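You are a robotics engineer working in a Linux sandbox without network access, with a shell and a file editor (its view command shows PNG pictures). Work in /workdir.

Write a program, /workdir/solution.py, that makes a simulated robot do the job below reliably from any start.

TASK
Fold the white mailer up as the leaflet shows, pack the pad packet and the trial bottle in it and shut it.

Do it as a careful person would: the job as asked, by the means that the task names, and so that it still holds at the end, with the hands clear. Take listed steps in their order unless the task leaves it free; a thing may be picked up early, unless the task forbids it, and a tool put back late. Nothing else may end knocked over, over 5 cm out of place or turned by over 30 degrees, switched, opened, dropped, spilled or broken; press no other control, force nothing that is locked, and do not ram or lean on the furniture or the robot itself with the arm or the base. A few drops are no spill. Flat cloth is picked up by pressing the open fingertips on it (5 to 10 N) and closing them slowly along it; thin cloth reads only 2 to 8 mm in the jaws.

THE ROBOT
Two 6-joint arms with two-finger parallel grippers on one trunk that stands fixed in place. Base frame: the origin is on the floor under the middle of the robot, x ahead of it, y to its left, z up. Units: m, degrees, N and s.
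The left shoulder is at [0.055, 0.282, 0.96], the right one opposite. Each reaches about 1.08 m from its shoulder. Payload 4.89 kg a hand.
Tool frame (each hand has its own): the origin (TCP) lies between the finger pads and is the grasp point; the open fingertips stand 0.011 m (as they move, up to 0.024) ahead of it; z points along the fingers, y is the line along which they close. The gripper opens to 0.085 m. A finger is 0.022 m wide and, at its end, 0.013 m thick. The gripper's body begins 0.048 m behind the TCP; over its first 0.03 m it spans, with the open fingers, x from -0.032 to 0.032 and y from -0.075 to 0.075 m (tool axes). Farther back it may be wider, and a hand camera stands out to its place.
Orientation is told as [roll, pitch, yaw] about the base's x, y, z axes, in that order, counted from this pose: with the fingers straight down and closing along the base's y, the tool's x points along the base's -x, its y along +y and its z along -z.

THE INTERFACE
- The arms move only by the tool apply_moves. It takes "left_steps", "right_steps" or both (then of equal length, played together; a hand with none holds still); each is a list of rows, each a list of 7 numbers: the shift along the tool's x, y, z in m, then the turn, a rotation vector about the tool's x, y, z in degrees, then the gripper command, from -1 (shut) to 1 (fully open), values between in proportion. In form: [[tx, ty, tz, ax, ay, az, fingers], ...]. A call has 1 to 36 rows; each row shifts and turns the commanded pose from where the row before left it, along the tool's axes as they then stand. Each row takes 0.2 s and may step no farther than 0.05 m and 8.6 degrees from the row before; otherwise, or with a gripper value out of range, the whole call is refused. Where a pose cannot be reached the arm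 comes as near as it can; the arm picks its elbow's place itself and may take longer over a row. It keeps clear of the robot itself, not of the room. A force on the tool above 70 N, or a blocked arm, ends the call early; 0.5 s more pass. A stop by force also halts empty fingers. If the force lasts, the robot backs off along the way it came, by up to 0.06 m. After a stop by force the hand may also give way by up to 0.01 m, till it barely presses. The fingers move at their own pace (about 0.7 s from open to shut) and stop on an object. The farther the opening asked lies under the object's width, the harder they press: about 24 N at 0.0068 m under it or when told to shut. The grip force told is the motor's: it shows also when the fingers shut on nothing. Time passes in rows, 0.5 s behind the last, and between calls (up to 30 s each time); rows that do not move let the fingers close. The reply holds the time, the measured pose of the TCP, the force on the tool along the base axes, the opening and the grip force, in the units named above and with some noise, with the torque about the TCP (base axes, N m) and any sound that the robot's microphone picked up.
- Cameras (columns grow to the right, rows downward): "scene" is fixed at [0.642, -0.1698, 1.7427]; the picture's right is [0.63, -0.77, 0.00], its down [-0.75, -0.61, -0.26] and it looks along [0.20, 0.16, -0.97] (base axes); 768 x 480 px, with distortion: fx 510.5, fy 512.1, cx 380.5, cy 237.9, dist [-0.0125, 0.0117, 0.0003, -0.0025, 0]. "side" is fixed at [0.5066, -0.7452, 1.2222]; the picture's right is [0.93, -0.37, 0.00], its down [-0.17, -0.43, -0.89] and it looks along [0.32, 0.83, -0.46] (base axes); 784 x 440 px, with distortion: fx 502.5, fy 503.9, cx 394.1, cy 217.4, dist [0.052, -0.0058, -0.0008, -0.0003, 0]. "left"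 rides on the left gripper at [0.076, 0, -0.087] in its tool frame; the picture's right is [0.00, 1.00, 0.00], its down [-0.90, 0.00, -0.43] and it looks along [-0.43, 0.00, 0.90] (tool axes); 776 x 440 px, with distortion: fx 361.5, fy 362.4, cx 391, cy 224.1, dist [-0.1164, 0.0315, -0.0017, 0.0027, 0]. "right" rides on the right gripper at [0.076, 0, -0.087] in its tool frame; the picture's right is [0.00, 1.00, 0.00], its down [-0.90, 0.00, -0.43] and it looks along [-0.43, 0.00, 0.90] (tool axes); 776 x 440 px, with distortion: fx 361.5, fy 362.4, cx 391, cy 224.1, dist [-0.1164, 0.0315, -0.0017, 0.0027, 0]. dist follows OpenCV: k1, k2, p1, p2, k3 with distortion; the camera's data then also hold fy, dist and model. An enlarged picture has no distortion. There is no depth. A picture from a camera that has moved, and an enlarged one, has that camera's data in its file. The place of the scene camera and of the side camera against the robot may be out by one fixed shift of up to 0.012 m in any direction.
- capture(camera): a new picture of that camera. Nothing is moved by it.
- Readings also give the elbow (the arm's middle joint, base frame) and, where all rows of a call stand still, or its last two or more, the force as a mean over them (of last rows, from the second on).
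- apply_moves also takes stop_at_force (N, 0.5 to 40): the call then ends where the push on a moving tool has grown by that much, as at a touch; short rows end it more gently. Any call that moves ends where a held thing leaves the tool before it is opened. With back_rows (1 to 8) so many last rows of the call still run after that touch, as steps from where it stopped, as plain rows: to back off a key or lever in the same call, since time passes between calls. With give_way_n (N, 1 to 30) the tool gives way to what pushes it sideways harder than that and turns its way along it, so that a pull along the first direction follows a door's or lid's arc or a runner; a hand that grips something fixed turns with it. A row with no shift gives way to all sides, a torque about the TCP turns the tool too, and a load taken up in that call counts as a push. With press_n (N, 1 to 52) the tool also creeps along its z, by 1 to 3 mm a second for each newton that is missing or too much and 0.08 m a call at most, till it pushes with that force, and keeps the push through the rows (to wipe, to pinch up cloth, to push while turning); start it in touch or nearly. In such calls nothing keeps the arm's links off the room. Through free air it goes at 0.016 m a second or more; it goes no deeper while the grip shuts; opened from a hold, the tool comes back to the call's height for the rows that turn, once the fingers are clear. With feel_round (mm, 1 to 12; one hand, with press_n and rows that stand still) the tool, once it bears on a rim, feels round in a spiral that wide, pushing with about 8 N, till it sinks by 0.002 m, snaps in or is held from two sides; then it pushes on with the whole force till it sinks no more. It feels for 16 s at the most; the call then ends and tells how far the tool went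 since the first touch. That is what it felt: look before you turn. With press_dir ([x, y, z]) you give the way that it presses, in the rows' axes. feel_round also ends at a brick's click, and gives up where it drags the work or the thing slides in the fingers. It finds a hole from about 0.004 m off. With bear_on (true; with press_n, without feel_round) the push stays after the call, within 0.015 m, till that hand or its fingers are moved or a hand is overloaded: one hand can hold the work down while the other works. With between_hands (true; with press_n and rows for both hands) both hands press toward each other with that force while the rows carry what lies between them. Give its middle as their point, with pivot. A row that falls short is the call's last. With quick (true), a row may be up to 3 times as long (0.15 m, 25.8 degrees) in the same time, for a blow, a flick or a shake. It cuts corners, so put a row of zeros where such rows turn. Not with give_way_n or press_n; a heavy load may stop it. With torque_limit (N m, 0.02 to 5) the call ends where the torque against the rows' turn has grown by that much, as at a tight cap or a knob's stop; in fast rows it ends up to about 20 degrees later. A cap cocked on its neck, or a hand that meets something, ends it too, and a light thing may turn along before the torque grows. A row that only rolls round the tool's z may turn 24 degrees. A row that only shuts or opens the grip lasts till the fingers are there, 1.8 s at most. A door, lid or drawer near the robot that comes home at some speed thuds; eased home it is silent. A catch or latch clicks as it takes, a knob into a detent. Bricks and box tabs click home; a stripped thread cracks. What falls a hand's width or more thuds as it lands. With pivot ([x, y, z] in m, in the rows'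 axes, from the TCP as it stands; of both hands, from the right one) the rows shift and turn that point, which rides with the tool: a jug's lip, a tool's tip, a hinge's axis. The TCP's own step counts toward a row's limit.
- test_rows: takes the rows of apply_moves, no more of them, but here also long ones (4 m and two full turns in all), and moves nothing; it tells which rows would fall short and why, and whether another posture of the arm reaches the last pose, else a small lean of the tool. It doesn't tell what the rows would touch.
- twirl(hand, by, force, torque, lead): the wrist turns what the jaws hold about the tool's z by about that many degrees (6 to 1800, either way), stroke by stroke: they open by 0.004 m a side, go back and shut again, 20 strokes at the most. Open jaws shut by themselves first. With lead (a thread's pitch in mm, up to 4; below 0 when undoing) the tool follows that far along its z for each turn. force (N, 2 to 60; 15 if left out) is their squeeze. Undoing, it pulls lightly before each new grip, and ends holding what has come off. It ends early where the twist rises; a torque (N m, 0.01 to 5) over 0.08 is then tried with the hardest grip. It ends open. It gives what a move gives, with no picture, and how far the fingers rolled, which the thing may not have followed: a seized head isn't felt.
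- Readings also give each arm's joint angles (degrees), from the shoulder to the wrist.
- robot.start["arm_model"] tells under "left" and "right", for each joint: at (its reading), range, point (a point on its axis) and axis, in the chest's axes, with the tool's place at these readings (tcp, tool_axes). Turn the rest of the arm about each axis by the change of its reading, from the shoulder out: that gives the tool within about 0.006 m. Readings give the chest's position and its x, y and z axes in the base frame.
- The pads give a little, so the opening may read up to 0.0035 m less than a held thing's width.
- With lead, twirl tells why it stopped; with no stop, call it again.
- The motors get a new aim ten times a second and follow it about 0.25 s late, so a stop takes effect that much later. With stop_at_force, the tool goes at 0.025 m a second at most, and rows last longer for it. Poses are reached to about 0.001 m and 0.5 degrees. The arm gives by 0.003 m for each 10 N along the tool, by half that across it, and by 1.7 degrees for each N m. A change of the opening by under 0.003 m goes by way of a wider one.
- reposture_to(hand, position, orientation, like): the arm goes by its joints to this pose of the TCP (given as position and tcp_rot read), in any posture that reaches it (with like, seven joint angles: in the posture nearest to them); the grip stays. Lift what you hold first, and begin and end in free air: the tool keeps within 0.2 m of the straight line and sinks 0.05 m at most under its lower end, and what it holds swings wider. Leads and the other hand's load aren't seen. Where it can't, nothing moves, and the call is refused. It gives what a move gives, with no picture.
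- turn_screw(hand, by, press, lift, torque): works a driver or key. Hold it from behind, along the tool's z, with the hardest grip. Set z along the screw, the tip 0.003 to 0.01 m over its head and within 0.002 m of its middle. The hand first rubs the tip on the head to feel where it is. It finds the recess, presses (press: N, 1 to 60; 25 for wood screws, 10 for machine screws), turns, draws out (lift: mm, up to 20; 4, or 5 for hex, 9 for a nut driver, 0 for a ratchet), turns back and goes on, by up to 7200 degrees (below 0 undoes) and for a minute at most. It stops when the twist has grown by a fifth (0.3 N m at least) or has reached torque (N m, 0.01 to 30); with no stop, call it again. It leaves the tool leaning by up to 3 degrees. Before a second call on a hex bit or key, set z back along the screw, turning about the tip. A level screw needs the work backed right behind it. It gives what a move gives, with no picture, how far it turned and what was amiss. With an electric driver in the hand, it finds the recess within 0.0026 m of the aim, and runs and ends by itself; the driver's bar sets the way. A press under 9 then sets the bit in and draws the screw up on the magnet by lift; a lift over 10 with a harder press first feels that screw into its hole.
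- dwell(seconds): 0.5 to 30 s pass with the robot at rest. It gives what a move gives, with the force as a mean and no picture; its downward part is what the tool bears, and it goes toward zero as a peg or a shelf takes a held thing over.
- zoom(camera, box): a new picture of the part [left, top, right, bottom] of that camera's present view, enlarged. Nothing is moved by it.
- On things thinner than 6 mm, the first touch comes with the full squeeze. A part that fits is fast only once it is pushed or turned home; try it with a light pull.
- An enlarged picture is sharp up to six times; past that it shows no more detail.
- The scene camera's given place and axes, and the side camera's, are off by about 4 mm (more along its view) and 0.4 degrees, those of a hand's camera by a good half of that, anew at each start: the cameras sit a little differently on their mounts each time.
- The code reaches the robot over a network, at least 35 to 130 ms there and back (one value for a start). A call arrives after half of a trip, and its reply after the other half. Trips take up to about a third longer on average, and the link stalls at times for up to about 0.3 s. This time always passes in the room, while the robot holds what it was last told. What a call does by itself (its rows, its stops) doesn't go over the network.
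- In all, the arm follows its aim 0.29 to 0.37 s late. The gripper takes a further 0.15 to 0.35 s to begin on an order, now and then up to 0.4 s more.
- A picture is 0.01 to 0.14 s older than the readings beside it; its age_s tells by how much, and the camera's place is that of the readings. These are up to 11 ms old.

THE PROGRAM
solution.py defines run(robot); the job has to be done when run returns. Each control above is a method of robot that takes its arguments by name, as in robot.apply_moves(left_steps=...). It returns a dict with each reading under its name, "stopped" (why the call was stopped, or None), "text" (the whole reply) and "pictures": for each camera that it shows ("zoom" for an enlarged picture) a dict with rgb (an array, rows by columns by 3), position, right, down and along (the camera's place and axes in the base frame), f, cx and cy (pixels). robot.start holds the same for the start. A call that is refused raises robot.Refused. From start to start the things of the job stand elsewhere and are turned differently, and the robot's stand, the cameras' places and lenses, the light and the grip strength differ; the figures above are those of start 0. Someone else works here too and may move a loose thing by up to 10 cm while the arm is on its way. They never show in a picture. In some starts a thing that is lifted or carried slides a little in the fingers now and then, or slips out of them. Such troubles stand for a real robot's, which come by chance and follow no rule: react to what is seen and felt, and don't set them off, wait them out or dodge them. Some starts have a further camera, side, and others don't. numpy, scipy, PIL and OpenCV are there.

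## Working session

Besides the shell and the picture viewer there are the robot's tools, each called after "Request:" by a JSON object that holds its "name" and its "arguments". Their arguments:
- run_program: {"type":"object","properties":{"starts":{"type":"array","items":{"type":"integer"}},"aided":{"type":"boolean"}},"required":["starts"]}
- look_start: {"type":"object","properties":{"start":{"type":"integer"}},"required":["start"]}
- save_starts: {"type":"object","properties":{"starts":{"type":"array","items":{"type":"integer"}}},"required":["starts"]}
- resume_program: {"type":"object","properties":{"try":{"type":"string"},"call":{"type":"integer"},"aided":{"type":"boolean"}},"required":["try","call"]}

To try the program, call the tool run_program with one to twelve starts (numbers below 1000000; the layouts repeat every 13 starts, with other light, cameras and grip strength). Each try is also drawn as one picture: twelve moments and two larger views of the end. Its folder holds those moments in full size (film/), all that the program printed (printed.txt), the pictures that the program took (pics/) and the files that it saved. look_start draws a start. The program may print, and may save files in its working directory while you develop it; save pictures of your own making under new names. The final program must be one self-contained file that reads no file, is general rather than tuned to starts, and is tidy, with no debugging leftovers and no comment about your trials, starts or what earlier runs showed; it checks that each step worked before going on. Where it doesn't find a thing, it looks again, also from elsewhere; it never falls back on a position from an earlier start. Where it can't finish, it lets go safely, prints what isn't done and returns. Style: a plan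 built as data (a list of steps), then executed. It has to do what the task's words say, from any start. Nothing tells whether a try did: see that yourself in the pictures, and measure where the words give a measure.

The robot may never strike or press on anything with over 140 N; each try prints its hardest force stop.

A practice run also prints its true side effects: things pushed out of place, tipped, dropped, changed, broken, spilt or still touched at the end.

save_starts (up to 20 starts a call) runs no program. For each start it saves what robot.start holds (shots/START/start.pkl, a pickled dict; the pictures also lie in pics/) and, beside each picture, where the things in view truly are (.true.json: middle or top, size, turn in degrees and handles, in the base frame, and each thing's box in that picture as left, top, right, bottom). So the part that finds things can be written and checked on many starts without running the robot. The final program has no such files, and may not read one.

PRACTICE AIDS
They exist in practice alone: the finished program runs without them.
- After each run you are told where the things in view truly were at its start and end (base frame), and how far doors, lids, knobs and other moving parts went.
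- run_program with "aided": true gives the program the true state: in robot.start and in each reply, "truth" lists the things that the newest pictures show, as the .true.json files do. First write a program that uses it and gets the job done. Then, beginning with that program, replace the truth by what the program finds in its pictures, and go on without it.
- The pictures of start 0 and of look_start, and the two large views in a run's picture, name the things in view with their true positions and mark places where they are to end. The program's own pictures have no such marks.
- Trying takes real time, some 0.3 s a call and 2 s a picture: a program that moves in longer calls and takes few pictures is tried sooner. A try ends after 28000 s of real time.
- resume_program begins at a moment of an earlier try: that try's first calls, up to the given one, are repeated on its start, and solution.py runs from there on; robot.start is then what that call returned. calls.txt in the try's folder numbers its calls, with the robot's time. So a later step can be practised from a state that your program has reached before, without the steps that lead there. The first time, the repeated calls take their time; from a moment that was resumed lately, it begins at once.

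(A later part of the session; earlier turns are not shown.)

```bash
cd /workdir; for n in 13 14 16 17 18 19 23; do echo "--- $n  looks in align: $(awk '/== 4 /,/== 5 /' runs/089_start$n/log.txt | grep -c 'fit #')"; awk '/== 5 /,0' runs/089_start$n/log.txt | grep -E "SLIP|found|stop|FAILED|END|back wall'" | grep -v "'front wall'" | cut -c1-170; done
```

```text
--- 13  looks in align: 5
   SLIP (1, 5)
   found 0 0 7 [662.2  -0.2 740. ] -89
   fit #151 q=0.77 [657.7  -0.8 740.  -89.6] {'back wall': 68} err [-1.2 -0.3  0.4] tilt 1 | Bw=69 Fw=89
   fit #159 q=0.80 [657.8  -0.5 740.  -89.6] {'back wall': 79} err [-0.5 -0.2  0.4] tilt 0 | Bw=80 Fw=90 LBe=81
END Bw=80 Fw=90 LBe=81 {'pad packet': array([-380.1,  204.9,    9. ]), 'trial bottle': array([380.3, 114.4,  10. ])}
--- 14  looks in align: 6
   SLIP (2, 1)
   found 8 8 7 [662.9   0.4 740. ] -90
   fit #133 q=0.80 [656.4  -0.2 740.  -89.9] {'back wall': 9} err [0.2 0.4 0.1] tilt 1 | Bw=10 Fw=89
   fit #159 q=0.77 [656.4  -0.6 740.  -89.6] {'back wall': 67} err [0.6 0.4 0.4] tilt 0 | Bw=68 Fw=90
   fit #167 q=0.79 [656.2  -0.1 740.  -89.6] {'back wall': 79} err [0.1 0.2 0.4] tilt 0 | Bw=79 Fw=90 LBe=84
END Bw=79 Fw=90 LBe=84 {'pad packet': array([-378.6,   63.3,    9. ]), 'trial bottle': array([478.6,  99.6,  10. ])}
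--- 16  looks in align: 5
   SLIP (4, 3)
   found 60 60 -18 [731.6 -41.5 740. ] -59
   fit #126 q=0.76 [656.2   0.4 740.  -90. ] {'back wall': 52} err [-0.4 -0.8  0. ] tilt 0 | Bw=52 Fw=90
   fit #155 q=0.68 [655.1  -0.2 740.  -90. ] {'back wall': 67} err [-0.8 -0.9 -0. ] tilt 1 | Bw=68 Fw=89
   fit #163 q=0.68 [655.4  -0.5 740.  -90. ] {'back wall': 78} err [-0.5 -0.6 -0. ] tilt 1 | Bw=78 Fw=89 LBe=84
END Bw=78 Fw=89 LBe=84 {'pad packet': array([-379.6,  161.5,    9. ]), 'trial bottle': array([379.5,  99.8,  10. ])}
--- 17  looks in align: 7
   SLIP (6, 3)
   found 80 80 -23 [698.9 -38.6 740. ] -70
   fit #154 q=0.52 [656.9  -0.9 740.  -90.1] {'back wall': 82} err [-0.1 -0.1 -0.1] tilt 1 | Bw=69 Fw=89
   fit #154 q=0.50 [656.9  -0.9 740.  -90.1] {'back wall': 92} err [-0.1 -0.1 -0.1] tilt 1 | Bw=69 Fw=89
   fit #154 q=0.75 [656.8  -0.8 740.  -90.1] {'back wall': 68} err [-0.2 -0.2 -0.1] tilt 1 | Bw=69 Fw=89
   fit #162 q=0.79 [657.   -0.7 740.  -90.1] {'back wall': 78} err [-0.3  0.  -0.1] tilt 1 | Bw=79 Fw=89 LBe=84
END Bw=79 Fw=89 LBe=84 {'pad packet': array([-439. ,  239.5,    9. ]), 'trial bottle': array([378.2,  19.4,  10. ])}
--- 18  looks in align: 9
   SLIP (10, 0)
   found 0 72 37 [731.    0.6 740.1] -89
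   fit #198 q=0.73 [706.6  -0.2 740.1 -89.7] {'back wall': 68} err [ 0.1 -0.4  0.3] tilt 1 | Bw=68 Fw=89
   fit #206 q=0.73 [706.6  -0.6 740.1 -89.8] {'back wall': 78} err [-0.4 -0.4  0.2] tilt 1 | Bw=79 Fw=89 LBe=83
END Bw=79 Fw=89 LBe=83 {'pad packet': array([-379.3,   79.9,    8.9]), 'trial bottle': array([380.2, 198.9,   9.9])}
--- 19  looks in align: 5
   SLIP (10, 2)
   found 0 70 46 [681.4   1.7 740. ] -88
FAILED Trouble('the front wall is not grasped') [('raise_walls', 'self.pinch_front_wall()'), ('pinch_front_wall', 'raise Trouble("the front wall is not grasped")')]
--- 23  looks in align: 10
   SLIP (9, 6)
   found 0 72 32 [778.6  -1.2 739.9] -89
   fit #163 q=0.61 [755.5   1.6 739.9 -90. ] {'back wall': 68} err [-0.6 -0.5  0. ] tilt 1 | Bw=69 Fw=90
   fit #171 q=0.61 [756.    1.3 739.9 -90.1] {'back wall': 79} err [-0.3 -0.  -0.1] tilt 1 | Bw=79 Fw=90 LBe=83
END Bw=79 Fw=90 LBe=83 {'pad packet': array([-400.1,  159. ,    9.1]), 'trial bottle': array([431.2,  45.1,  10.1])}
```

```bash
cd /workdir && cat mk.sh && wc -l src/*.py && grep -n "def " src/f_job.py src/g_plan.py
```

```text
#!/bin/sh
# mk.sh final | dev [stop] [trace dict] [extra python line]
cd /workdir; cat src/*.py > work.py; cp work.py solution.py
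if [ "$1" = dev ]; then echo "STOP=${2:-99}" >> solution.py; echo "TRACE={$3}" >> solution.py; echo "$4" >> solution.py; cat harness.py >> solution.py; fi
python3 -m pyflakes work.py 2>/dev/null; python3 -c "import solution"
  212 src/a_base.py
  239 src/b_vision.py
  135 src/c_arms.py
   52 src/d_align.py
  128 src/e_poses.py
  834 src/f_job.py
   50 src/g_plan.py
 1650 total
src/f_job.py:12:def require(condition, complaint):
src/f_job.py:20:    def __init__(self, robot):
src/f_job.py:28:    def box(self):
src/f_job.py:32:    def edge(self):
src/f_job.py:36:    def standing_depth(self):
src/f_job.py:42:    def overview(self, x=480):
src/f_job.py:49:    def aloft(self, hand, pose=None):
src/f_job.py:56:    def locate(self, pictures, spread, yaws):
src/f_job.py:77:    def look(self, *hands, hinges=(), v=0, spread=PLACE_SPREAD):
src/f_job.py:91:    def lies_still(self, hand, hinges=()):
src/f_job.py:99:    def follow_pinch(self):
src/f_job.py:106:    def survey(self):
src/f_job.py:115:    def find_bench(self, pictures):
src/f_job.py:122:    def calibrate(self):
src/f_job.py:145:    def feel_table(self):
src/f_job.py:163:    def find(self, name):
src/f_job.py:174:    def hand_for(self, name):
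src/f_job.py:177:    def is_far(self, name):
src/f_job.py:180:    def pick(self, name):
src/f_job.py:209:    def grasp_pose(self, name):
src/f_job.py:216:    def holds(self, hand, name):
src/f_job.py:219:    def lower(self, hand, pose):
src/f_job.py:224:    def release(self, hand, name):
src/f_job.py:228:    def in_the_way(self, name):
src/f_job.py:233:    def put_aside(self, name):
src/f_job.py:250:    def free_spot(self, name, pictures):
src/f_job.py:262:    def filled_halves(self):
src/f_job.py:268:    def pack(self, name):
src/f_job.py:288:    def clear_from_box(self, name):
src/f_job.py:299:    def carry_in(self, name, filled):
src/f_job.py:306:        def over_box(height, ahead=0, aside=0):
src/f_job.py:327:    def slide_in_hand(self, hand, name):
src/f_job.py:335:    def shift_box(self, hand, u):
src/f_job.py:341:    def take_box(self, hand, place):
src/f_job.py:346:    def centre_box(self):
src/f_job.py:359:    def align(self):
src/f_job.py:366:        def finger(hand, tip, line):
src/f_job.py:388:    def pinch_front_wall(self):
src/f_job.py:405:    def raise_walls(self):
src/f_job.py:428:    def roll_over(self):
src/f_job.py:432:        def rolled(roll):
src/f_job.py:449:    def roll_back(self, first, rise=0):
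src/f_job.py:455:    def lead_front_wall(self, poses):
src/f_job.py:461:    def find_slipped(self):
src/f_job.py:481:    def catch_front_wall(self, roll):
src/f_job.py:491:    def bear_down(self, hand, least, most):
src/f_job.py:506:    def rest_box(self, hand):
src/f_job.py:512:    def check_pinch(self, hand):
src/f_job.py:516:    def stays_folded(self, hand, folded, sprung, v=0):
src/f_job.py:525:    def fold_back_ear(self, hand):
src/f_job.py:541:    def fold_front_ear(self, hand):
src/f_job.py:555:    def slide_box(self, hand, depth):
src/f_job.py:562:    def stand_box(self, hand):
src/f_job.py:566:    def fold_side(self, hand):
src/f_job.py:587:    def nudge_lid(self, box, hand):
src/f_job.py:589:        def finger(angle, u):
src/f_job.py:597:    def raise_side(self, box, hand):
src/f_job.py:601:        def finger(*values):
src/f_job.py:614:    def lock_side(self, box, hand):
src/f_job.py:629:    def hand_over(self, giver):
src/f_job.py:641:    def let_go(self, hand):
src/f_job.py:654:    def lid(self, angle=None):
src/f_job.py:660:    def steady_box(self, hand):
src/f_job.py:672:    def crease_wing(self, hand):
src/f_job.py:684:    def take_lid(self):
src/f_job.py:700:    def swing_lid(self, first, last, left_pose=None):
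src/f_job.py:709:    def stands_as(self, angle, folded, sprung):
src/f_job.py:715:    def tuck_wings(self):
src/f_job.py:730:    def crease_flap(self):
src/f_job.py:737:    def release_lid(self):
src/f_job.py:747:    def spread_wing(self):
src/f_job.py:761:    def see_lid(self):
src/f_job.py:768:    def tuck_flap(self):
src/f_job.py:798:    def press_lid(self):
src/f_job.py:810:    def is_shut(self):
src/f_job.py:817:    def withdraw(self):
src/f_job.py:820:    def give_up(self):
src/g_plan.py:37:def run(robot):
```

```bash
cd /workdir && cat src/f_job.py
```

```text
# ---------------------------------------------------------------- the job

PLACE_SPREAD = {"x": 12, "y": 12, "yaw": 4}
MOUNT_SPREAD = {(camera, i): (shift if i < 3 else tilt) for i in range(6)
                for camera, shift, tilt in (("scene", 8, 0.4), ("left", 3, 0.25), ("right", 3, 0.25))}
ROUGH_SPREAD = {**PLACE_SPREAD, **MOUNT_SPREAD, "z": 10}
WIDE_REACHES = 16, 12, 8, 5, 2.5, 1.5
TIPPED = 16
TIPPING_DEPTH, FARTHEST = 12, 765


def require(condition, complaint):
    if not condition:
        raise Trouble(complaint)


class Job:
    """The steps of the job. The state holds what is known of the mailer and the cameras."""

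    def __init__(self, robot):
        self.arms = Arms(robot)
        self.state = {"x": 0, "y": 0, "z": TABLE_GUESS, "yaw": 0}
        self.bench = None
        self.holder = None
        self.goods = {}

    @property
    def box(self):
        return frame_of(self.state)

    @property
    def edge(self):
        return self.bench.point((0, -WORK_DEPTH, 0))

    @property
    def standing_depth(self):
        """How far from the edge the box is to stand: well on the table, and where the arms reach round it."""
        return np.clip(FARTHEST - self.edge[0], 76, 95)

    # Looking

    def overview(self, x=480):
        """Draw both hands back out of the scene camera's view, and take pictures."""
        room = Frame(x, 0, self.state["z"], -90)
        self.arms.together({hand: [self.aloft(hand), room.pose((s * 420, 0, 320), width=FULL_OPENING)]
                            for hand, s in SIDE.items()})
        return self.arms.capture("scene", *SIDE)

    def aloft(self, hand, pose=None):
        """A pose (else the hand's own) lifted above all that stands on the table, and kept in reach."""
        pose = pose or self.arms.aim[hand]
        out = from_shoulder(hand, pose.point)
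        pose = pose.moved(-unit(out) * max(0, np.linalg.norm(out) - 835))
        return pose.raised(max(0, self.state["z"] + 255 - pose.point[2]))

    def locate(self, pictures, spread, yaws):
        """Update the mailer's place from pictures, also trying other places in case it has moved.
        Once it has walls, some are in shade or hidden by a hand, and less of its outline shows."""
        guesses = [{**self.state, name: self.state[name] + change}
                   for name in spread if name in PANELS for change in (10, -10)]
        if self.holder:
            sure, enough = 0.55, 0.25
            places = ({**self.state, "y": self.state["y"] + slide} for slide in (-15, 15, -35, 35))
        else:
            sure, enough = (0.6, 0.28) if self.state.get("front wall") else (0.75, 0.5)
            places = (search_mailer(picture, self.state, yaws) for picture in pictures)
        state, fit = fit_mailer(pictures, self.state, spread)
        guesses = chain(guesses, places)
        while fit < sure and (guess := next(guesses, None)):
            other, other_fit = fit_mailer(pictures, guess, spread, WIDE_REACHES)
            if other_fit > fit + 0.05:
                state, fit = other, other_fit
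        if fit >= enough:
            self.state = state
        return fit >= enough

    def look(self, *hands, hinges=(), v=0, spread=PLACE_SPREAD):
        """Find the mailer anew with the scene camera and these hands' cameras; gives the pictures."""
        spread = {**spread, **{name: 8 for name in hinges}}
        if self.holder:
            self.follow_pinch()
            spread.update({"x": 0.2, "yaw": 1})
        for v in (v, -70 - v):
            self.arms.together({hand: [watch_pose(self.box if self.state.get("front wall") else self.bench, hand, v)]
                                for hand in hands})
            pictures = self.arms.capture("scene", *hands)
            if self.locate(pictures, spread, self.state["yaw"] + span(-60, 60, 3)):
                return pictures
        raise Trouble("the mailer is not seen in the shape it should have")

    def lies_still(self, hand, hinges=()):
        """Look whether the mailer is still in its place; if not, take note of the new one."""
        before = self.state
        self.look(hand, hinges=hinges)
        if shift_between(before, self.state) < 7:
            self.state = before
        return self.state is before

    def follow_pinch(self):
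        """Bring the mailer's place in line with the hand that holds its front wall."""
        pinch = self.arms.measured(self.holder)
        shift = self.box.way(0, self.box.local(pinch.point + pinch.axes[:, 2] * fingertip_lead(0))[1] + HALF_DEPTH, 0)
        self.state["x"] += shift[0]
        self.state["y"] += shift[1]

    def survey(self):
        """Find the blank and the table's edge."""
        for x in (480, 600):
            pictures = self.overview(x)
            if self.locate(pictures, ROUGH_SPREAD, span(-180, 177, 3)):
                if self.find_bench(pictures):
                    return
        raise Trouble("the blank or the table's edge is not seen")

    def find_bench(self, pictures):
        """Set the frame in which the blank is to lie, with its front wall out over the table's edge."""
        edge = find_edge(pictures, self.state)
        if edge:
            self.bench = Frame(edge[0] + WORK_DEPTH, 0, self.state["z"], edge[1] - 90)
        return bool(edge)

    def calibrate(self):
        """Feel the table's height, then fit the cameras' mounting errors to several views of the blank.
        That counts only if the blank has lain still meanwhile."""
        arms = self.arms
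        views = [lambda hand: self.bench.pose((SIDE[hand] * 160, 20, 130), width=FULL_OPENING),
                 lambda hand: self.bench.pose((SIDE[hand] * 330, -80, 320), width=FULL_OPENING),
                 lambda hand: watch_pose(self.bench, hand, 60)]
        for _ in range(3):
            self.look(*SIDE, spread=ROUGH_SPREAD)
            self.feel_table()
            before, pictures = self.state, []
            for view in views:
                arms.together({hand: [view(hand)] for hand in SIDE})
                pictures += arms.capture(*SIDE) + (arms.capture("scene") if view is views[1] else [])
            self.state = {key: value for key, value in before.items() if key not in MOUNT_SPREAD}
            if self.locate(pictures, {**PLACE_SPREAD, **MOUNT_SPREAD}, [self.state["yaw"]]):
                latest = fit_mailer(pictures[-2:], self.state, PLACE_SPREAD)[0]
                if shift_between(before, self.state) < 8 and shift_between(latest, self.state) < 3:
                    require(self.find_bench(pictures[-2:]) or self.find_bench(pictures), "the table's edge is lost")
                    return
            self.state = before
        raise Trouble("the views of the blank do not agree")

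    def feel_table(self):
        """Set the table's height by a light touch on the blank."""
        arms = self.arms
        hand = "left" if self.bench.local(self.box.point(BALANCE_POINT))[0] < 0 else "right"
        spots = [spot for spot in self.box.point(pressing_spots()) if self.bench.local(spot)[1] > 50 - WORK_DEPTH]
        spot = min(spots, key=lambda spot: reach_of(hand, spot))
        touch = self.bench.pose(self.bench.local(spot), camera=outward(hand))
        arms.move(hand, touch.raised(60), touch.raised(12))
        for _ in range(4):
            arms.move(hand, *[arms.aim[hand]] * 12, press_n=5)
            if arms.force(hand)[2] > 2:
                self.state["z"] += (arms.measured(hand).point - touch.point)[2] - CARD
                arms.move(hand, touch.raised(130))
                return
        raise Trouble("the table is not felt under the blank")

    # The things to be packed

    def find(self, name):
        """Look for a thing on the table, from other places too if need be; gives the pictures that show it."""
        for x in (480, 600):
            pictures = self.overview(x)
            for picture in pictures:
                seen = find_goods(picture, self.state)
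                if name in seen:
                    self.goods[name] = seen[name]
                    return pictures
        return None

    def hand_for(self, name):
        return "left" if self.goods[name].origin[1] > self.box.origin[1] else "right"

    def is_far(self, name):
        return reach_of(self.hand_for(name), self.goods[name].origin) > UPRIGHT_REACH

    def pick(self, name):
        """Grasp a thing across its middle and lift it; gives the hand and the pose it grasped in.
        The fingers open only a little wider than the thing: then their tips stand below its top
        before they close, and feel it if it has moved."""
        arms, opening = self.arms, GOODS[name][1] + 15
        for _ in range(6):
            hand, thing = self.hand_for(name), self.goods[name]
            grasp = self.grasp_pose(name)
            arms.move(hand, self.aloft(hand), self.aloft(hand, grasp).opened(FULL_OPENING),
                      grasp.raised(60).opened(FULL_OPENING))
            seen = find_goods(arms.capture(hand)[0], self.state)
            if name not in seen:
                require(self.find(name), f"the {name} is not seen")
                continue
            self.goods[name] = seen[name]
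            if np.linalg.norm(seen[name].origin - thing.origin) > 20:
                continue
            grasp = self.grasp_pose(name)
            arms.move(hand, grasp.raised(20).opened(opening), step=15)
            blocked = arms.move(hand, grasp.opened(opening), step=3, stop_at_force=5)
            if not blocked and arms.force(hand)[2] < 4:
                arms.grip(hand, 0)
                arms.move(hand, grasp.raised(25).opened(0))
                if self.holds(hand, name):
                    return hand, grasp
                self.lower(hand, grasp)
                arms.grip(hand, opening)
        raise Trouble(f"the {name} is not grasped")

    def grasp_pose(self, name):
        """Across a thing, toward the end that will lie at the front: that keeps the hand off the lid."""
        thing = self.goods[name]
        camera = min((1, 0, 0), (-1, 0, 0), key=lambda end: thing.way(*end)[0])
        tip = UP * GRIP_HEIGHT + vec(*camera) * GRIP_OFFSET
        return thing.pose(tip, way_down(self.hand_for(name), thing.origin) @ thing.axes, camera, GOODS[name][1])

    def holds(self, hand, name):
        return abs(self.arms.width(hand) - GOODS[name][1]) < 5

    def lower(self, hand, pose):
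        """Lower a held thing to the pose or until it touches; gives how far above the pose it ends."""
        self.arms.move(hand, pose.raised(-1).opened(0), step=5, stop_at_force=5)
        return self.arms.measured(hand).point[2] - pose.point[2]

    def release(self, hand, name):
        self.arms.grip(hand, GOODS[name][1] + 6)
        self.arms.move(hand, self.arms.aim[hand].raised(110), step=25)

    def in_the_way(self, name):
        place = self.goods[name].origin
        return (abs(self.bench.local(place)[0]) < 340 or self.is_far(name)
                or np.linalg.norm(place - self.box.point(BALANCE_POINT)) < 320)

    def put_aside(self, name):
        """Move a thing to a free spot at the side if it is in the way of the blank or hard to reach."""
        for _ in range(5):
            pictures = self.find(name)
            require(pictures, f"the {name} is not seen")
            if not self.in_the_way(name):
                return
            spot = self.free_spot(name, pictures)
            hand, grasp = self.pick(name)
            thing = self.goods[name]
            spot = Frame(*spot, thing.yaw + wrap(2 * (self.bench.yaw + 90 - thing.yaw)) / 2)
            pose = thing.carried(grasp, spot).opened(0)
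            self.arms.move(hand, grasp.raised(35).opened(0), pose.raised(35), step=30)
            self.lower(hand, pose)
            self.release(hand, name)
        raise Trouble(f"the {name} is still in the way")

    def free_spot(self, name, pictures):
        """The nearest spot of bare table on the thing's side that is out of the way and easy to reach."""
        hand, place = self.hand_for(name), self.goods[name].origin
        bare = np.max([picture.from_above(picture.brown, self.state["z"], self.state) for picture in pictures], 0)
        cv2.circle(bare, tuple(int(i) for i in (place[:2] - MAP_CORNER)[::-1] / MAP_CELL), 70 // MAP_CELL, 1, -1)
        room = cv2.distanceTransform((cv2.medianBlur(bare, 5) > 0.5).astype(np.uint8), cv2.DIST_L2, 5) * MAP_CELL
        spots = [self.bench.point((SIDE[hand] * u, v, 0)) for u in range(380, 660, 20) for v in range(20, 260, 20)]
        spots = [spot for spot in spots if room[tuple(((spot[:2] - MAP_CORNER) / MAP_CELL).astype(int))] > 75
                 and reach_of(hand, spot) < 860 and np.linalg.norm(spot - self.box.point(BALANCE_POINT)) > 345]
        require(spots, f"there is no free spot for the {name}")
        return min(spots, key=lambda spot: np.linalg.norm(spot - place))

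    def filled_halves(self):
        """The halves of the open box in which something lies, each named by the hand on its side."""
        _, *pictures = self.look(*SIDE, hinges=["back wall"])
        return [OTHER[picture.camera] for picture in pictures
                if detail_inside(picture, self.state, OTHER[picture.camera]) > 0.05]

    def pack(self, name):
        """Carry a thing into the open box until it is seen there, or has gone from the table into it."""
        before = filled = self.filled_halves()
        laid = False
        for attempt in range(6):
            seen = self.find(name)
            if laid and not seen:
                return
            if not seen or np.linalg.norm(self.goods[name].origin - self.box.origin) < 210:
                if not self.clear_from_box(name):
                    require(attempt and filled, f"the {name} is not seen")
                    return
            elif self.is_far(name):
                self.put_aside(name)
            laid = self.carry_in(name, filled)
            filled = self.filled_halves()
            if len(filled) > len(before):
                return
        raise Trouble(f"the {name} does not go into the box")

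    def clear_from_box(self, name):
        """Draw the box away from a thing that may lie close by it, put the thing aside and bring the box
        back. Tell whether the thing was there."""
        hand = OTHER[self.hand_for(name)]
        self.shift_box(hand, SIDE[hand] * 110)
        seen = self.find(name)
        if seen:
            self.put_aside(name)
        self.shift_box(hand, 0)
        return bool(seen)

    def carry_in(self, name, filled):
        """Lay a thing from front to back in a free half of the box, and tell whether that went well.
        If it has slid in the fingers or catches, put it back on the table."""
        arms, width = self.arms, GOODS[name][1]
        hand, grasp = self.pick(name)
        s, slide = SIDE[OTHER[hand] if filled == [hand] else hand], 0

        def over_box(height, ahead=0, aside=0):
            tip = (s * (61 - width / 2), 1.5 - GRIP_OFFSET + slide, CARD + GRIP_HEIGHT + width / 2 * sin(9))
< truncated lines 308-551 >
...f self.stays_folded(hand, {f"{hand} front ear": 85}, {f"{hand} front ear": 10}):
                return
        raise Trouble(f"the {hand} front ear does not stay folded")

    def slide_box(self, hand, depth):
        """The hand that holds the front wall slides the box until its middle is that far from the edge."""
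        shift = self.bench.way(0, depth - WORK_DEPTH - self.bench.local(self.box.origin)[1], 0)
        self.arms.move(hand, self.arms.aim[hand].moved(shift), step=6)
        self.check_pinch(hand)
        self.follow_pinch()

    def stand_box(self, hand):
        self.slide_box(hand, self.standing_depth)
        self.let_go(hand)

    def fold_side(self, hand):
        """Fold and lock a side wall. The box is tipped forward over the table's edge meanwhile: the lid's
        weight then keeps the back wall upright, and the back ear low enough to fit under the wall's top."""
        arms, holder = self.arms, OTHER[hand]
        walls = [f"{hand} {name}" for name in ("outer wall", "wall top", "inner wall", "front ear", "back ear")]
        tipping = [turn(self.bench.way(1, 0, 0), angle) for angle in span(0, TIPPED, 2)]
        self.look(hand, hinges=["back wall"])
        for tries_left in (2, 1, 0):
            level = arms.aim[holder]
            arms.move(holder, *[level.swung(self.edge, rotation) for rotation in tipping])
            box = self.box.swung(self.edge, tipping[-1])
            self.nudge_lid(box, hand)
            self.raise_side(box, hand)
            clicked = self.lock_side(box, hand)
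            arms.move(holder, *[level.swung(self.edge, rotation) for rotation in tipping[::-1]])
            self.check_pinch(holder)
            stands = self.stays_folded(hand, dict.fromkeys(walls, 90), dict(zip(walls, (50, 35, 60))))
            if stands and (clicked or not tries_left):
                return
        raise Trouble(f"the {hand} side wall springs open")

    def nudge_lid(self, box, hand):
        """Push the standing lid forward, against the friction in the back wall's crease."""
        def finger(angle, u):
            return standing_lid_pose(box, hand, angle, u)

        self.arms.move(hand, finger(90, 200), finger(60, 185), finger(60, 120))
        self.arms.move(hand, finger(97, 120), step=15)
        self.arms.move(hand, finger(70, 120), finger(70, 200), step=20)
        self.state["back wall"] = 86

    def raise_side(self, box, hand):
        """Lift a side panel from under its corner, and catch it upright between the open fingers."""
        arms = self.arms

        def finger(*values):
            return inner_finger_pose(box, hand, *values)

        under = finger(245, -24, 48, 0, -47, 0.45)
        arms.move(hand, under.raised(150), under.raised(45))
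        require(not arms.move(hand, under, step=6, stop_at_force=8), "the table's edge is in the way")
        arms.move(hand, finger(202, -24, 48, 0, -47, 0.45), step=20)
        arms.move(hand, finger(200, -10, 48, 0, -46, 0.45), finger(198, 16, 48, 0, -43, 0.3),
                  finger(194, 38, 48, 0, -28, 0.1), finger(182, 58, 45, 0), step=8)
        arms.move(hand, *[finger(178 - 0.6 * w, 62 + 0.55 * w, 45 + w / 5.6, w) for w in span(0, 56, 7)], step=12)
        arms.move(hand, finger(115, 103, 55, 56), finger(85, 104, 55, 56),
                  outer_finger_pose(box, hand, 50, 55, 56), step=8)

    def lock_side(self, box, hand):
        """Fold the inner wall down over the ears, close the fingers on the double wall and drag it down.
        Tell whether its tabs clicked home."""
        arms = self.arms
        arms.heard = ""
        for values in ((56, 80, 48), (56, 63, 30), (58, 50, 12), (62, 42, 0)):
            arms.move(hand, astride_pose(box, hand, *values), step=5, bend=5)
        arms.move(hand, outer_finger_pose(box, hand, 42, 0, 30), outer_finger_pose(box, hand, 13, 0, 30), step=8)
        squeeze = outer_finger_pose(box, hand, 13, 0, RIDGE).opened(3)
        arms.move(hand, *[outer_finger_pose(box, hand, 13, 0, w) for w in (24, 20, 16, 13, 10)], *[squeeze] * 3)
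        squeeze = squeeze.moved(box.way(arms.force(hand) @ box.way(1, 0, 0) / STIFFNESS, 0, 0))
        arms.move(hand, squeeze, squeeze.backed(-16), squeeze.backed(-9), step=2)
        self.let_go(hand)
        return "click" in arms.heard

    def hand_over(self, giver):
        """The other hand takes over the front wall."""
        arms, taker = self.arms, OTHER[giver]
        pinch = front_wall_pose(self.box, taker, u=48).opened(30)
        arms.move(taker, pinch.backed(90).moved(self.box.way(SIDE[taker] * 80, 0, 40)), pinch.backed(70))
        arms.move(taker, pinch, step=20)
        arms.grip(taker, 0)
        self.check_pinch(taker)
        self.let_go(giver)
        self.holder = taker
        self.look(giver, hinges=["back wall"])

    def let_go(self, hand):
        """Open a pinch on a wall and draw the hand up and out to the side."""
        arms = self.arms
        arms.grip(hand, 30)
        if hand == self.holder:
            self.holder = None
        arms.move(hand, arms.aim[hand].backed(30), step=10)
        require(np.linalg.norm(arms.force(hand)) < 4, "the fingers are caught in the box")
        clear = arms.aim[hand].backed(50)
        arms.move(hand, clear, clear.moved(self.box.way(SIDE[hand] * 120, 0, 60)))

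    # The lid

    def lid(self, angle=None):
        """The lid raised by that angle, or else standing in line with the back wall."""
        standing = 179 - self.state["back wall"]
        angle = standing if angle is None else angle
        return Lid(self.box, angle, np.interp(angle, (55, standing), (89, self.state["back wall"])))

    def steady_box(self, hand):
        """Take hold of that hand's side wall."""
        arms, s = self.arms, SIDE[hand]
        for _ in range(3):
            self.look(*SIDE, hinges=["back wall"])
            hold = self.box.pose((s * 83, -22, 42), (0, sin(30), -cos(30)), width=RIDGE).opened(30)
            arms.move(hand, hold.backed(60).moved(self.box.way(s * 100, -20, 70)), hold.backed(45))
            if not arms.move(hand, hold, step=5, stop_at_force=6) and 4 < arms.grip(hand, 2) < 10:
                return
            self.let_go(hand)
        raise Trouble(f"the {hand} side wall is not grasped")

    def crease_wing(self, hand):
        """Sweep a wing of the standing lid round, so that it stays half folded."""
        arms, wing = self.arms, f"{hand} wing"
        for _ in range(2):
            self.look(hand, hinges=["back wall"])
            sweep = [self.lid().wing_pose(hand, fold) for fold in (*span(-25, 115, 10), *span(115, 55, 12))]
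            arms.move(hand, sweep[0].backed(90))
            arms.move(hand, *sweep, sweep[-1].backed(90), step=20)
            if self.stays_folded(hand, {wing: 58}, {wing: 0}, -70):
                return
        raise Trouble(f"the {wing} does not stay folded")

    def take_lid(self):
        """The right hand folds its wing flat and pinches it to the lid."""
        arms = self.arms
        for _ in range(3):
            lid = self.lid()
            ready = lid.pinch_pose("right", 36, 125, 90, 6)
            arms.move("right", ready.backed(60), ready)
            arms.move("right", lid.pinch_pose("right", 36, 70, 62, 3), lid.pinch_pose("right", 36), step=10)
            arms.move("right", *[lid.pinch_pose("right", width) for width in (30, 24, 18, 13, 9, 5.5)])
            if 3 < arms.grip("right", 0) < 8:
                return
            arms.grip("right", 36)
            arms.move("right", ready, ready.backed(60), step=15)
            self.look("right", hinges=["back wall"])
        raise Trouble("the lid and its right wing are not grasped")

    def swing_lid(self, first, last, left_pose=None):
        """The right hand swings the lid, while the left hand keeps its pose on it if it has one."""
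        lids = [self.lid(angle) for angle in span(first, last, 3)]
        routes = {"right": [lid.pinch_pose("right").opened(0) for lid in lids]}
        if left_pose:
            routes["left"] = [left_pose(lid) for lid in lids]
        self.arms.together(routes)
        require(3 < self.arms.width("right") < 8, "the lid has slipped out of the fingers")

    def stands_as(self, angle, folded, sprung):
        """Look from above, with the lid raised by angle, that a flap of it does not stand out as sprung."""
        self.arms.move("left", self.aloft("left"), self.box.pose((-45, 0, 255), camera=outward("left"), width=60))
        self.state.update({"lid": 180 - angle - self.state["back wall"], "right wing": 90, **folded})
        return paper_share(*self.arms.capture("left"), self.state, sprung, self.edge[0]) < 0.5

    def tuck_wings(self):
        """Hold the left wing folded in until the lowered lid has both wings inside the side walls."""
        arms, lid = self.arms, self.lid()
        sweep = [lid.wing_pose("left", fold, 30, 72) for fold in span(20, 100, 10)]
        for _ in range(3):
            arms.move("left", sweep[0].backed(70))
            arms.move("left", *sweep, step=20)
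            self.swing_lid(lid.angle, LID_HALFWAY, lambda lid: lid.wing_pose("left", 100, 30, 72))
            arms.move("left", *[arms.aim["left"].backed(distance) for distance in (7, 14, 20, 80)])
            if self.stands_as(LID_HALFWAY, {"left wing": 88}, {"left wing": 55}):
                return
            arms.move("left", watch_pose(self.box, "left"))
            self.swing_lid(LID_HALFWAY, lid.angle)
        raise Trouble("the left wing does not go in")

    def crease_flap(self):
        """Sweep the flap round, so that it stays half folded."""
        arms, lid = self.arms, self.lid(LID_HALFWAY)
        sweep = [lid.flap_pose("left", fold) for fold in (*span(-15, 118, 8), *span(118, 55, 12))]
        arms.move("left", sweep[0].raised(50))
        arms.move("left", *sweep, sweep[-1].raised(70), step=15)

    def release_lid(self):
        """Crease the lid's hinge so that it rests half open, and let go of it."""
        arms, lid = self.arms, self.lid(LID_RESTING)
        self.swing_lid(LID_HALFWAY, LID_AJAR)
        self.swing_lid(LID_AJAR, LID_RESTING)
        arms.move("right", *[lid.pinch_pose("right", width) for width in (9, 13, 18, 24, 30, 36, 36)])
        clear = lid.pinch_pose("right", 36, 125, 100)
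        arms.move("right", lid.pinch_pose("right", 36, 85, 72), clear, clear.backed(60), step=12)
        self.state.update({"back wall": 89, "lid": 91 - LID_RESTING, "flap": 62})

    def spread_wing(self):
        """Reach in under the lid and push the right wing, which the pinch has folded too far, out to its wall."""
        arms = self.arms
        self.see_lid()
        inside, spread = (self.box.pose((u, -22, 92), (sin(12), cos(12), -0.2), (-sin(20), 0, cos(20)))
                          for u in (35, 66))
        before = inside.backed(90)
        aside = before.moved(self.box.way(-170, 0, 110))
        arms.move("left", aside, before)
        arms.move("left", inside, step=20)
        arms.move("left", spread, step=5)
        arms.move("left", inside, before, step=20)
        arms.move("left", aside)

    def see_lid(self):
        """Find the box and its half open lid; gives the angle by which that is raised."""
        self.look(*SIDE, hinges=["lid", "flap"])
        require(35 < 91 - self.state["lid"] < 68, "the lid does not rest half open")
        require(self.state["flap"] > 25, "the flap does not stay folded")
        return 91 - self.state["lid"]

    def tuck_flap(self):
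        """The right hand pinches the flap under and lowers the lid until it is inside the front wall.
        The left hand meanwhile keeps the box from sliding back."""
        arms = self.arms
        for _ in range(3):
            angle = self.see_lid()
            backing = backing_pose(self.box, "left")
            behind = backing.moved(self.box.way(0, 10, 0))
            aside = behind.moved(self.box.way(-110, -15, 60))
            folds = span(self.state["flap"] - 12, FLAP_UNDER, 12)
            angles = np.interp(folds, (folds[0], 80), (angle + 2, min(angle, LID_HALFWAY)))
            pinch = [self.lid(angle).ridge_pose("right", fold) for angle, fold in zip(angles, folds)]
            arms.move("left", aside)
            arms.move("left", behind, step=20)
            arms.move("left", backing, step=5)
            arms.move("right", pinch[0].raised(50))
            arms.move("right", *[pose for pose in pinch for _ in range(2)], step=15)
            lids = [self.lid(angle) for angle in span(angles[-1], LID_AJAR, 3)]
            landed = arms.move("right", *[lid.ridge_pose("right", FLAP_UNDER) for lid in lids], stop_at_force=7)
            if not landed:
                arms.move("right", *[lids[-1].press_pose("right", width) for width in (38, 44, 50, 56, 62, 68, 68)])
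            arms.move("left", behind, aside, watch_pose(self.box, "left"))
            self.state.update({"lid": 91 - LID_AJAR, "flap": 100})
            if not landed and paper_share(*arms.capture("right"), self.state, {"flap": 60}, self.edge[0]) < 0.5:
                return
            clear = self.lid(65).press_pose("right")
            arms.move("right", clear, clear.backed(70), step=10)
            self.state.update({"lid": 91 - LID_HALFWAY, "flap": 65})
        raise Trouble("the flap does not go in")

    def press_lid(self):
        """Press the lid down until it stays shut."""
        arms = self.arms
        for first in (LID_AJAR, LID_HALFWAY, LID_HALFWAY):
            presses = [self.lid(angle).press_pose("right") for angle in span(first, -2, 3)]
            arms.move("right", presses[0])
            arms.move("right", *presses, stop_at_force=12)
            arms.move("right", arms.aim["right"].backed(120), step=20)
            if self.is_shut():
                return
        raise Trouble("the lid does not stay down")

    def is_shut(self):
        """Look that the lid lies down and that none of its flaps stands out."""
        self.state.update({"back wall": 90, "lid": 90, "flap": 90})
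        _, *pictures = self.look(*SIDE)
        return all(paper_share(picture, self.state, sprung, self.edge[0]) < 0.5 for picture in pictures
                   for sprung in ({"lid": 70}, {"flap": 30}, {f"{picture.camera} wing": 0}))

    def withdraw(self):
        self.overview()

    def give_up(self):
        """Put down whatever is held, and take the hands away."""
        arms, holder = self.arms, self.holder
        for hand in SIDE:
            if hand != holder:
                if arms.aim[hand].width == 0 and arms.width(hand) > 30:
                    self.lower(hand, arms.aim[hand].raised(self.state["z"] - arms.aim[hand].point[2]))
                arms.grip(hand, min(arms.width(hand) + 15, FULL_OPENING))
                arms.move(hand, arms.aim[hand].backed(80), step=15)
        if holder:
            arms.move(holder, front_wall_pose(self.box, holder).raised(2), step=6, bend=2)
            self.stand_box(holder)
        self.withdraw()
```

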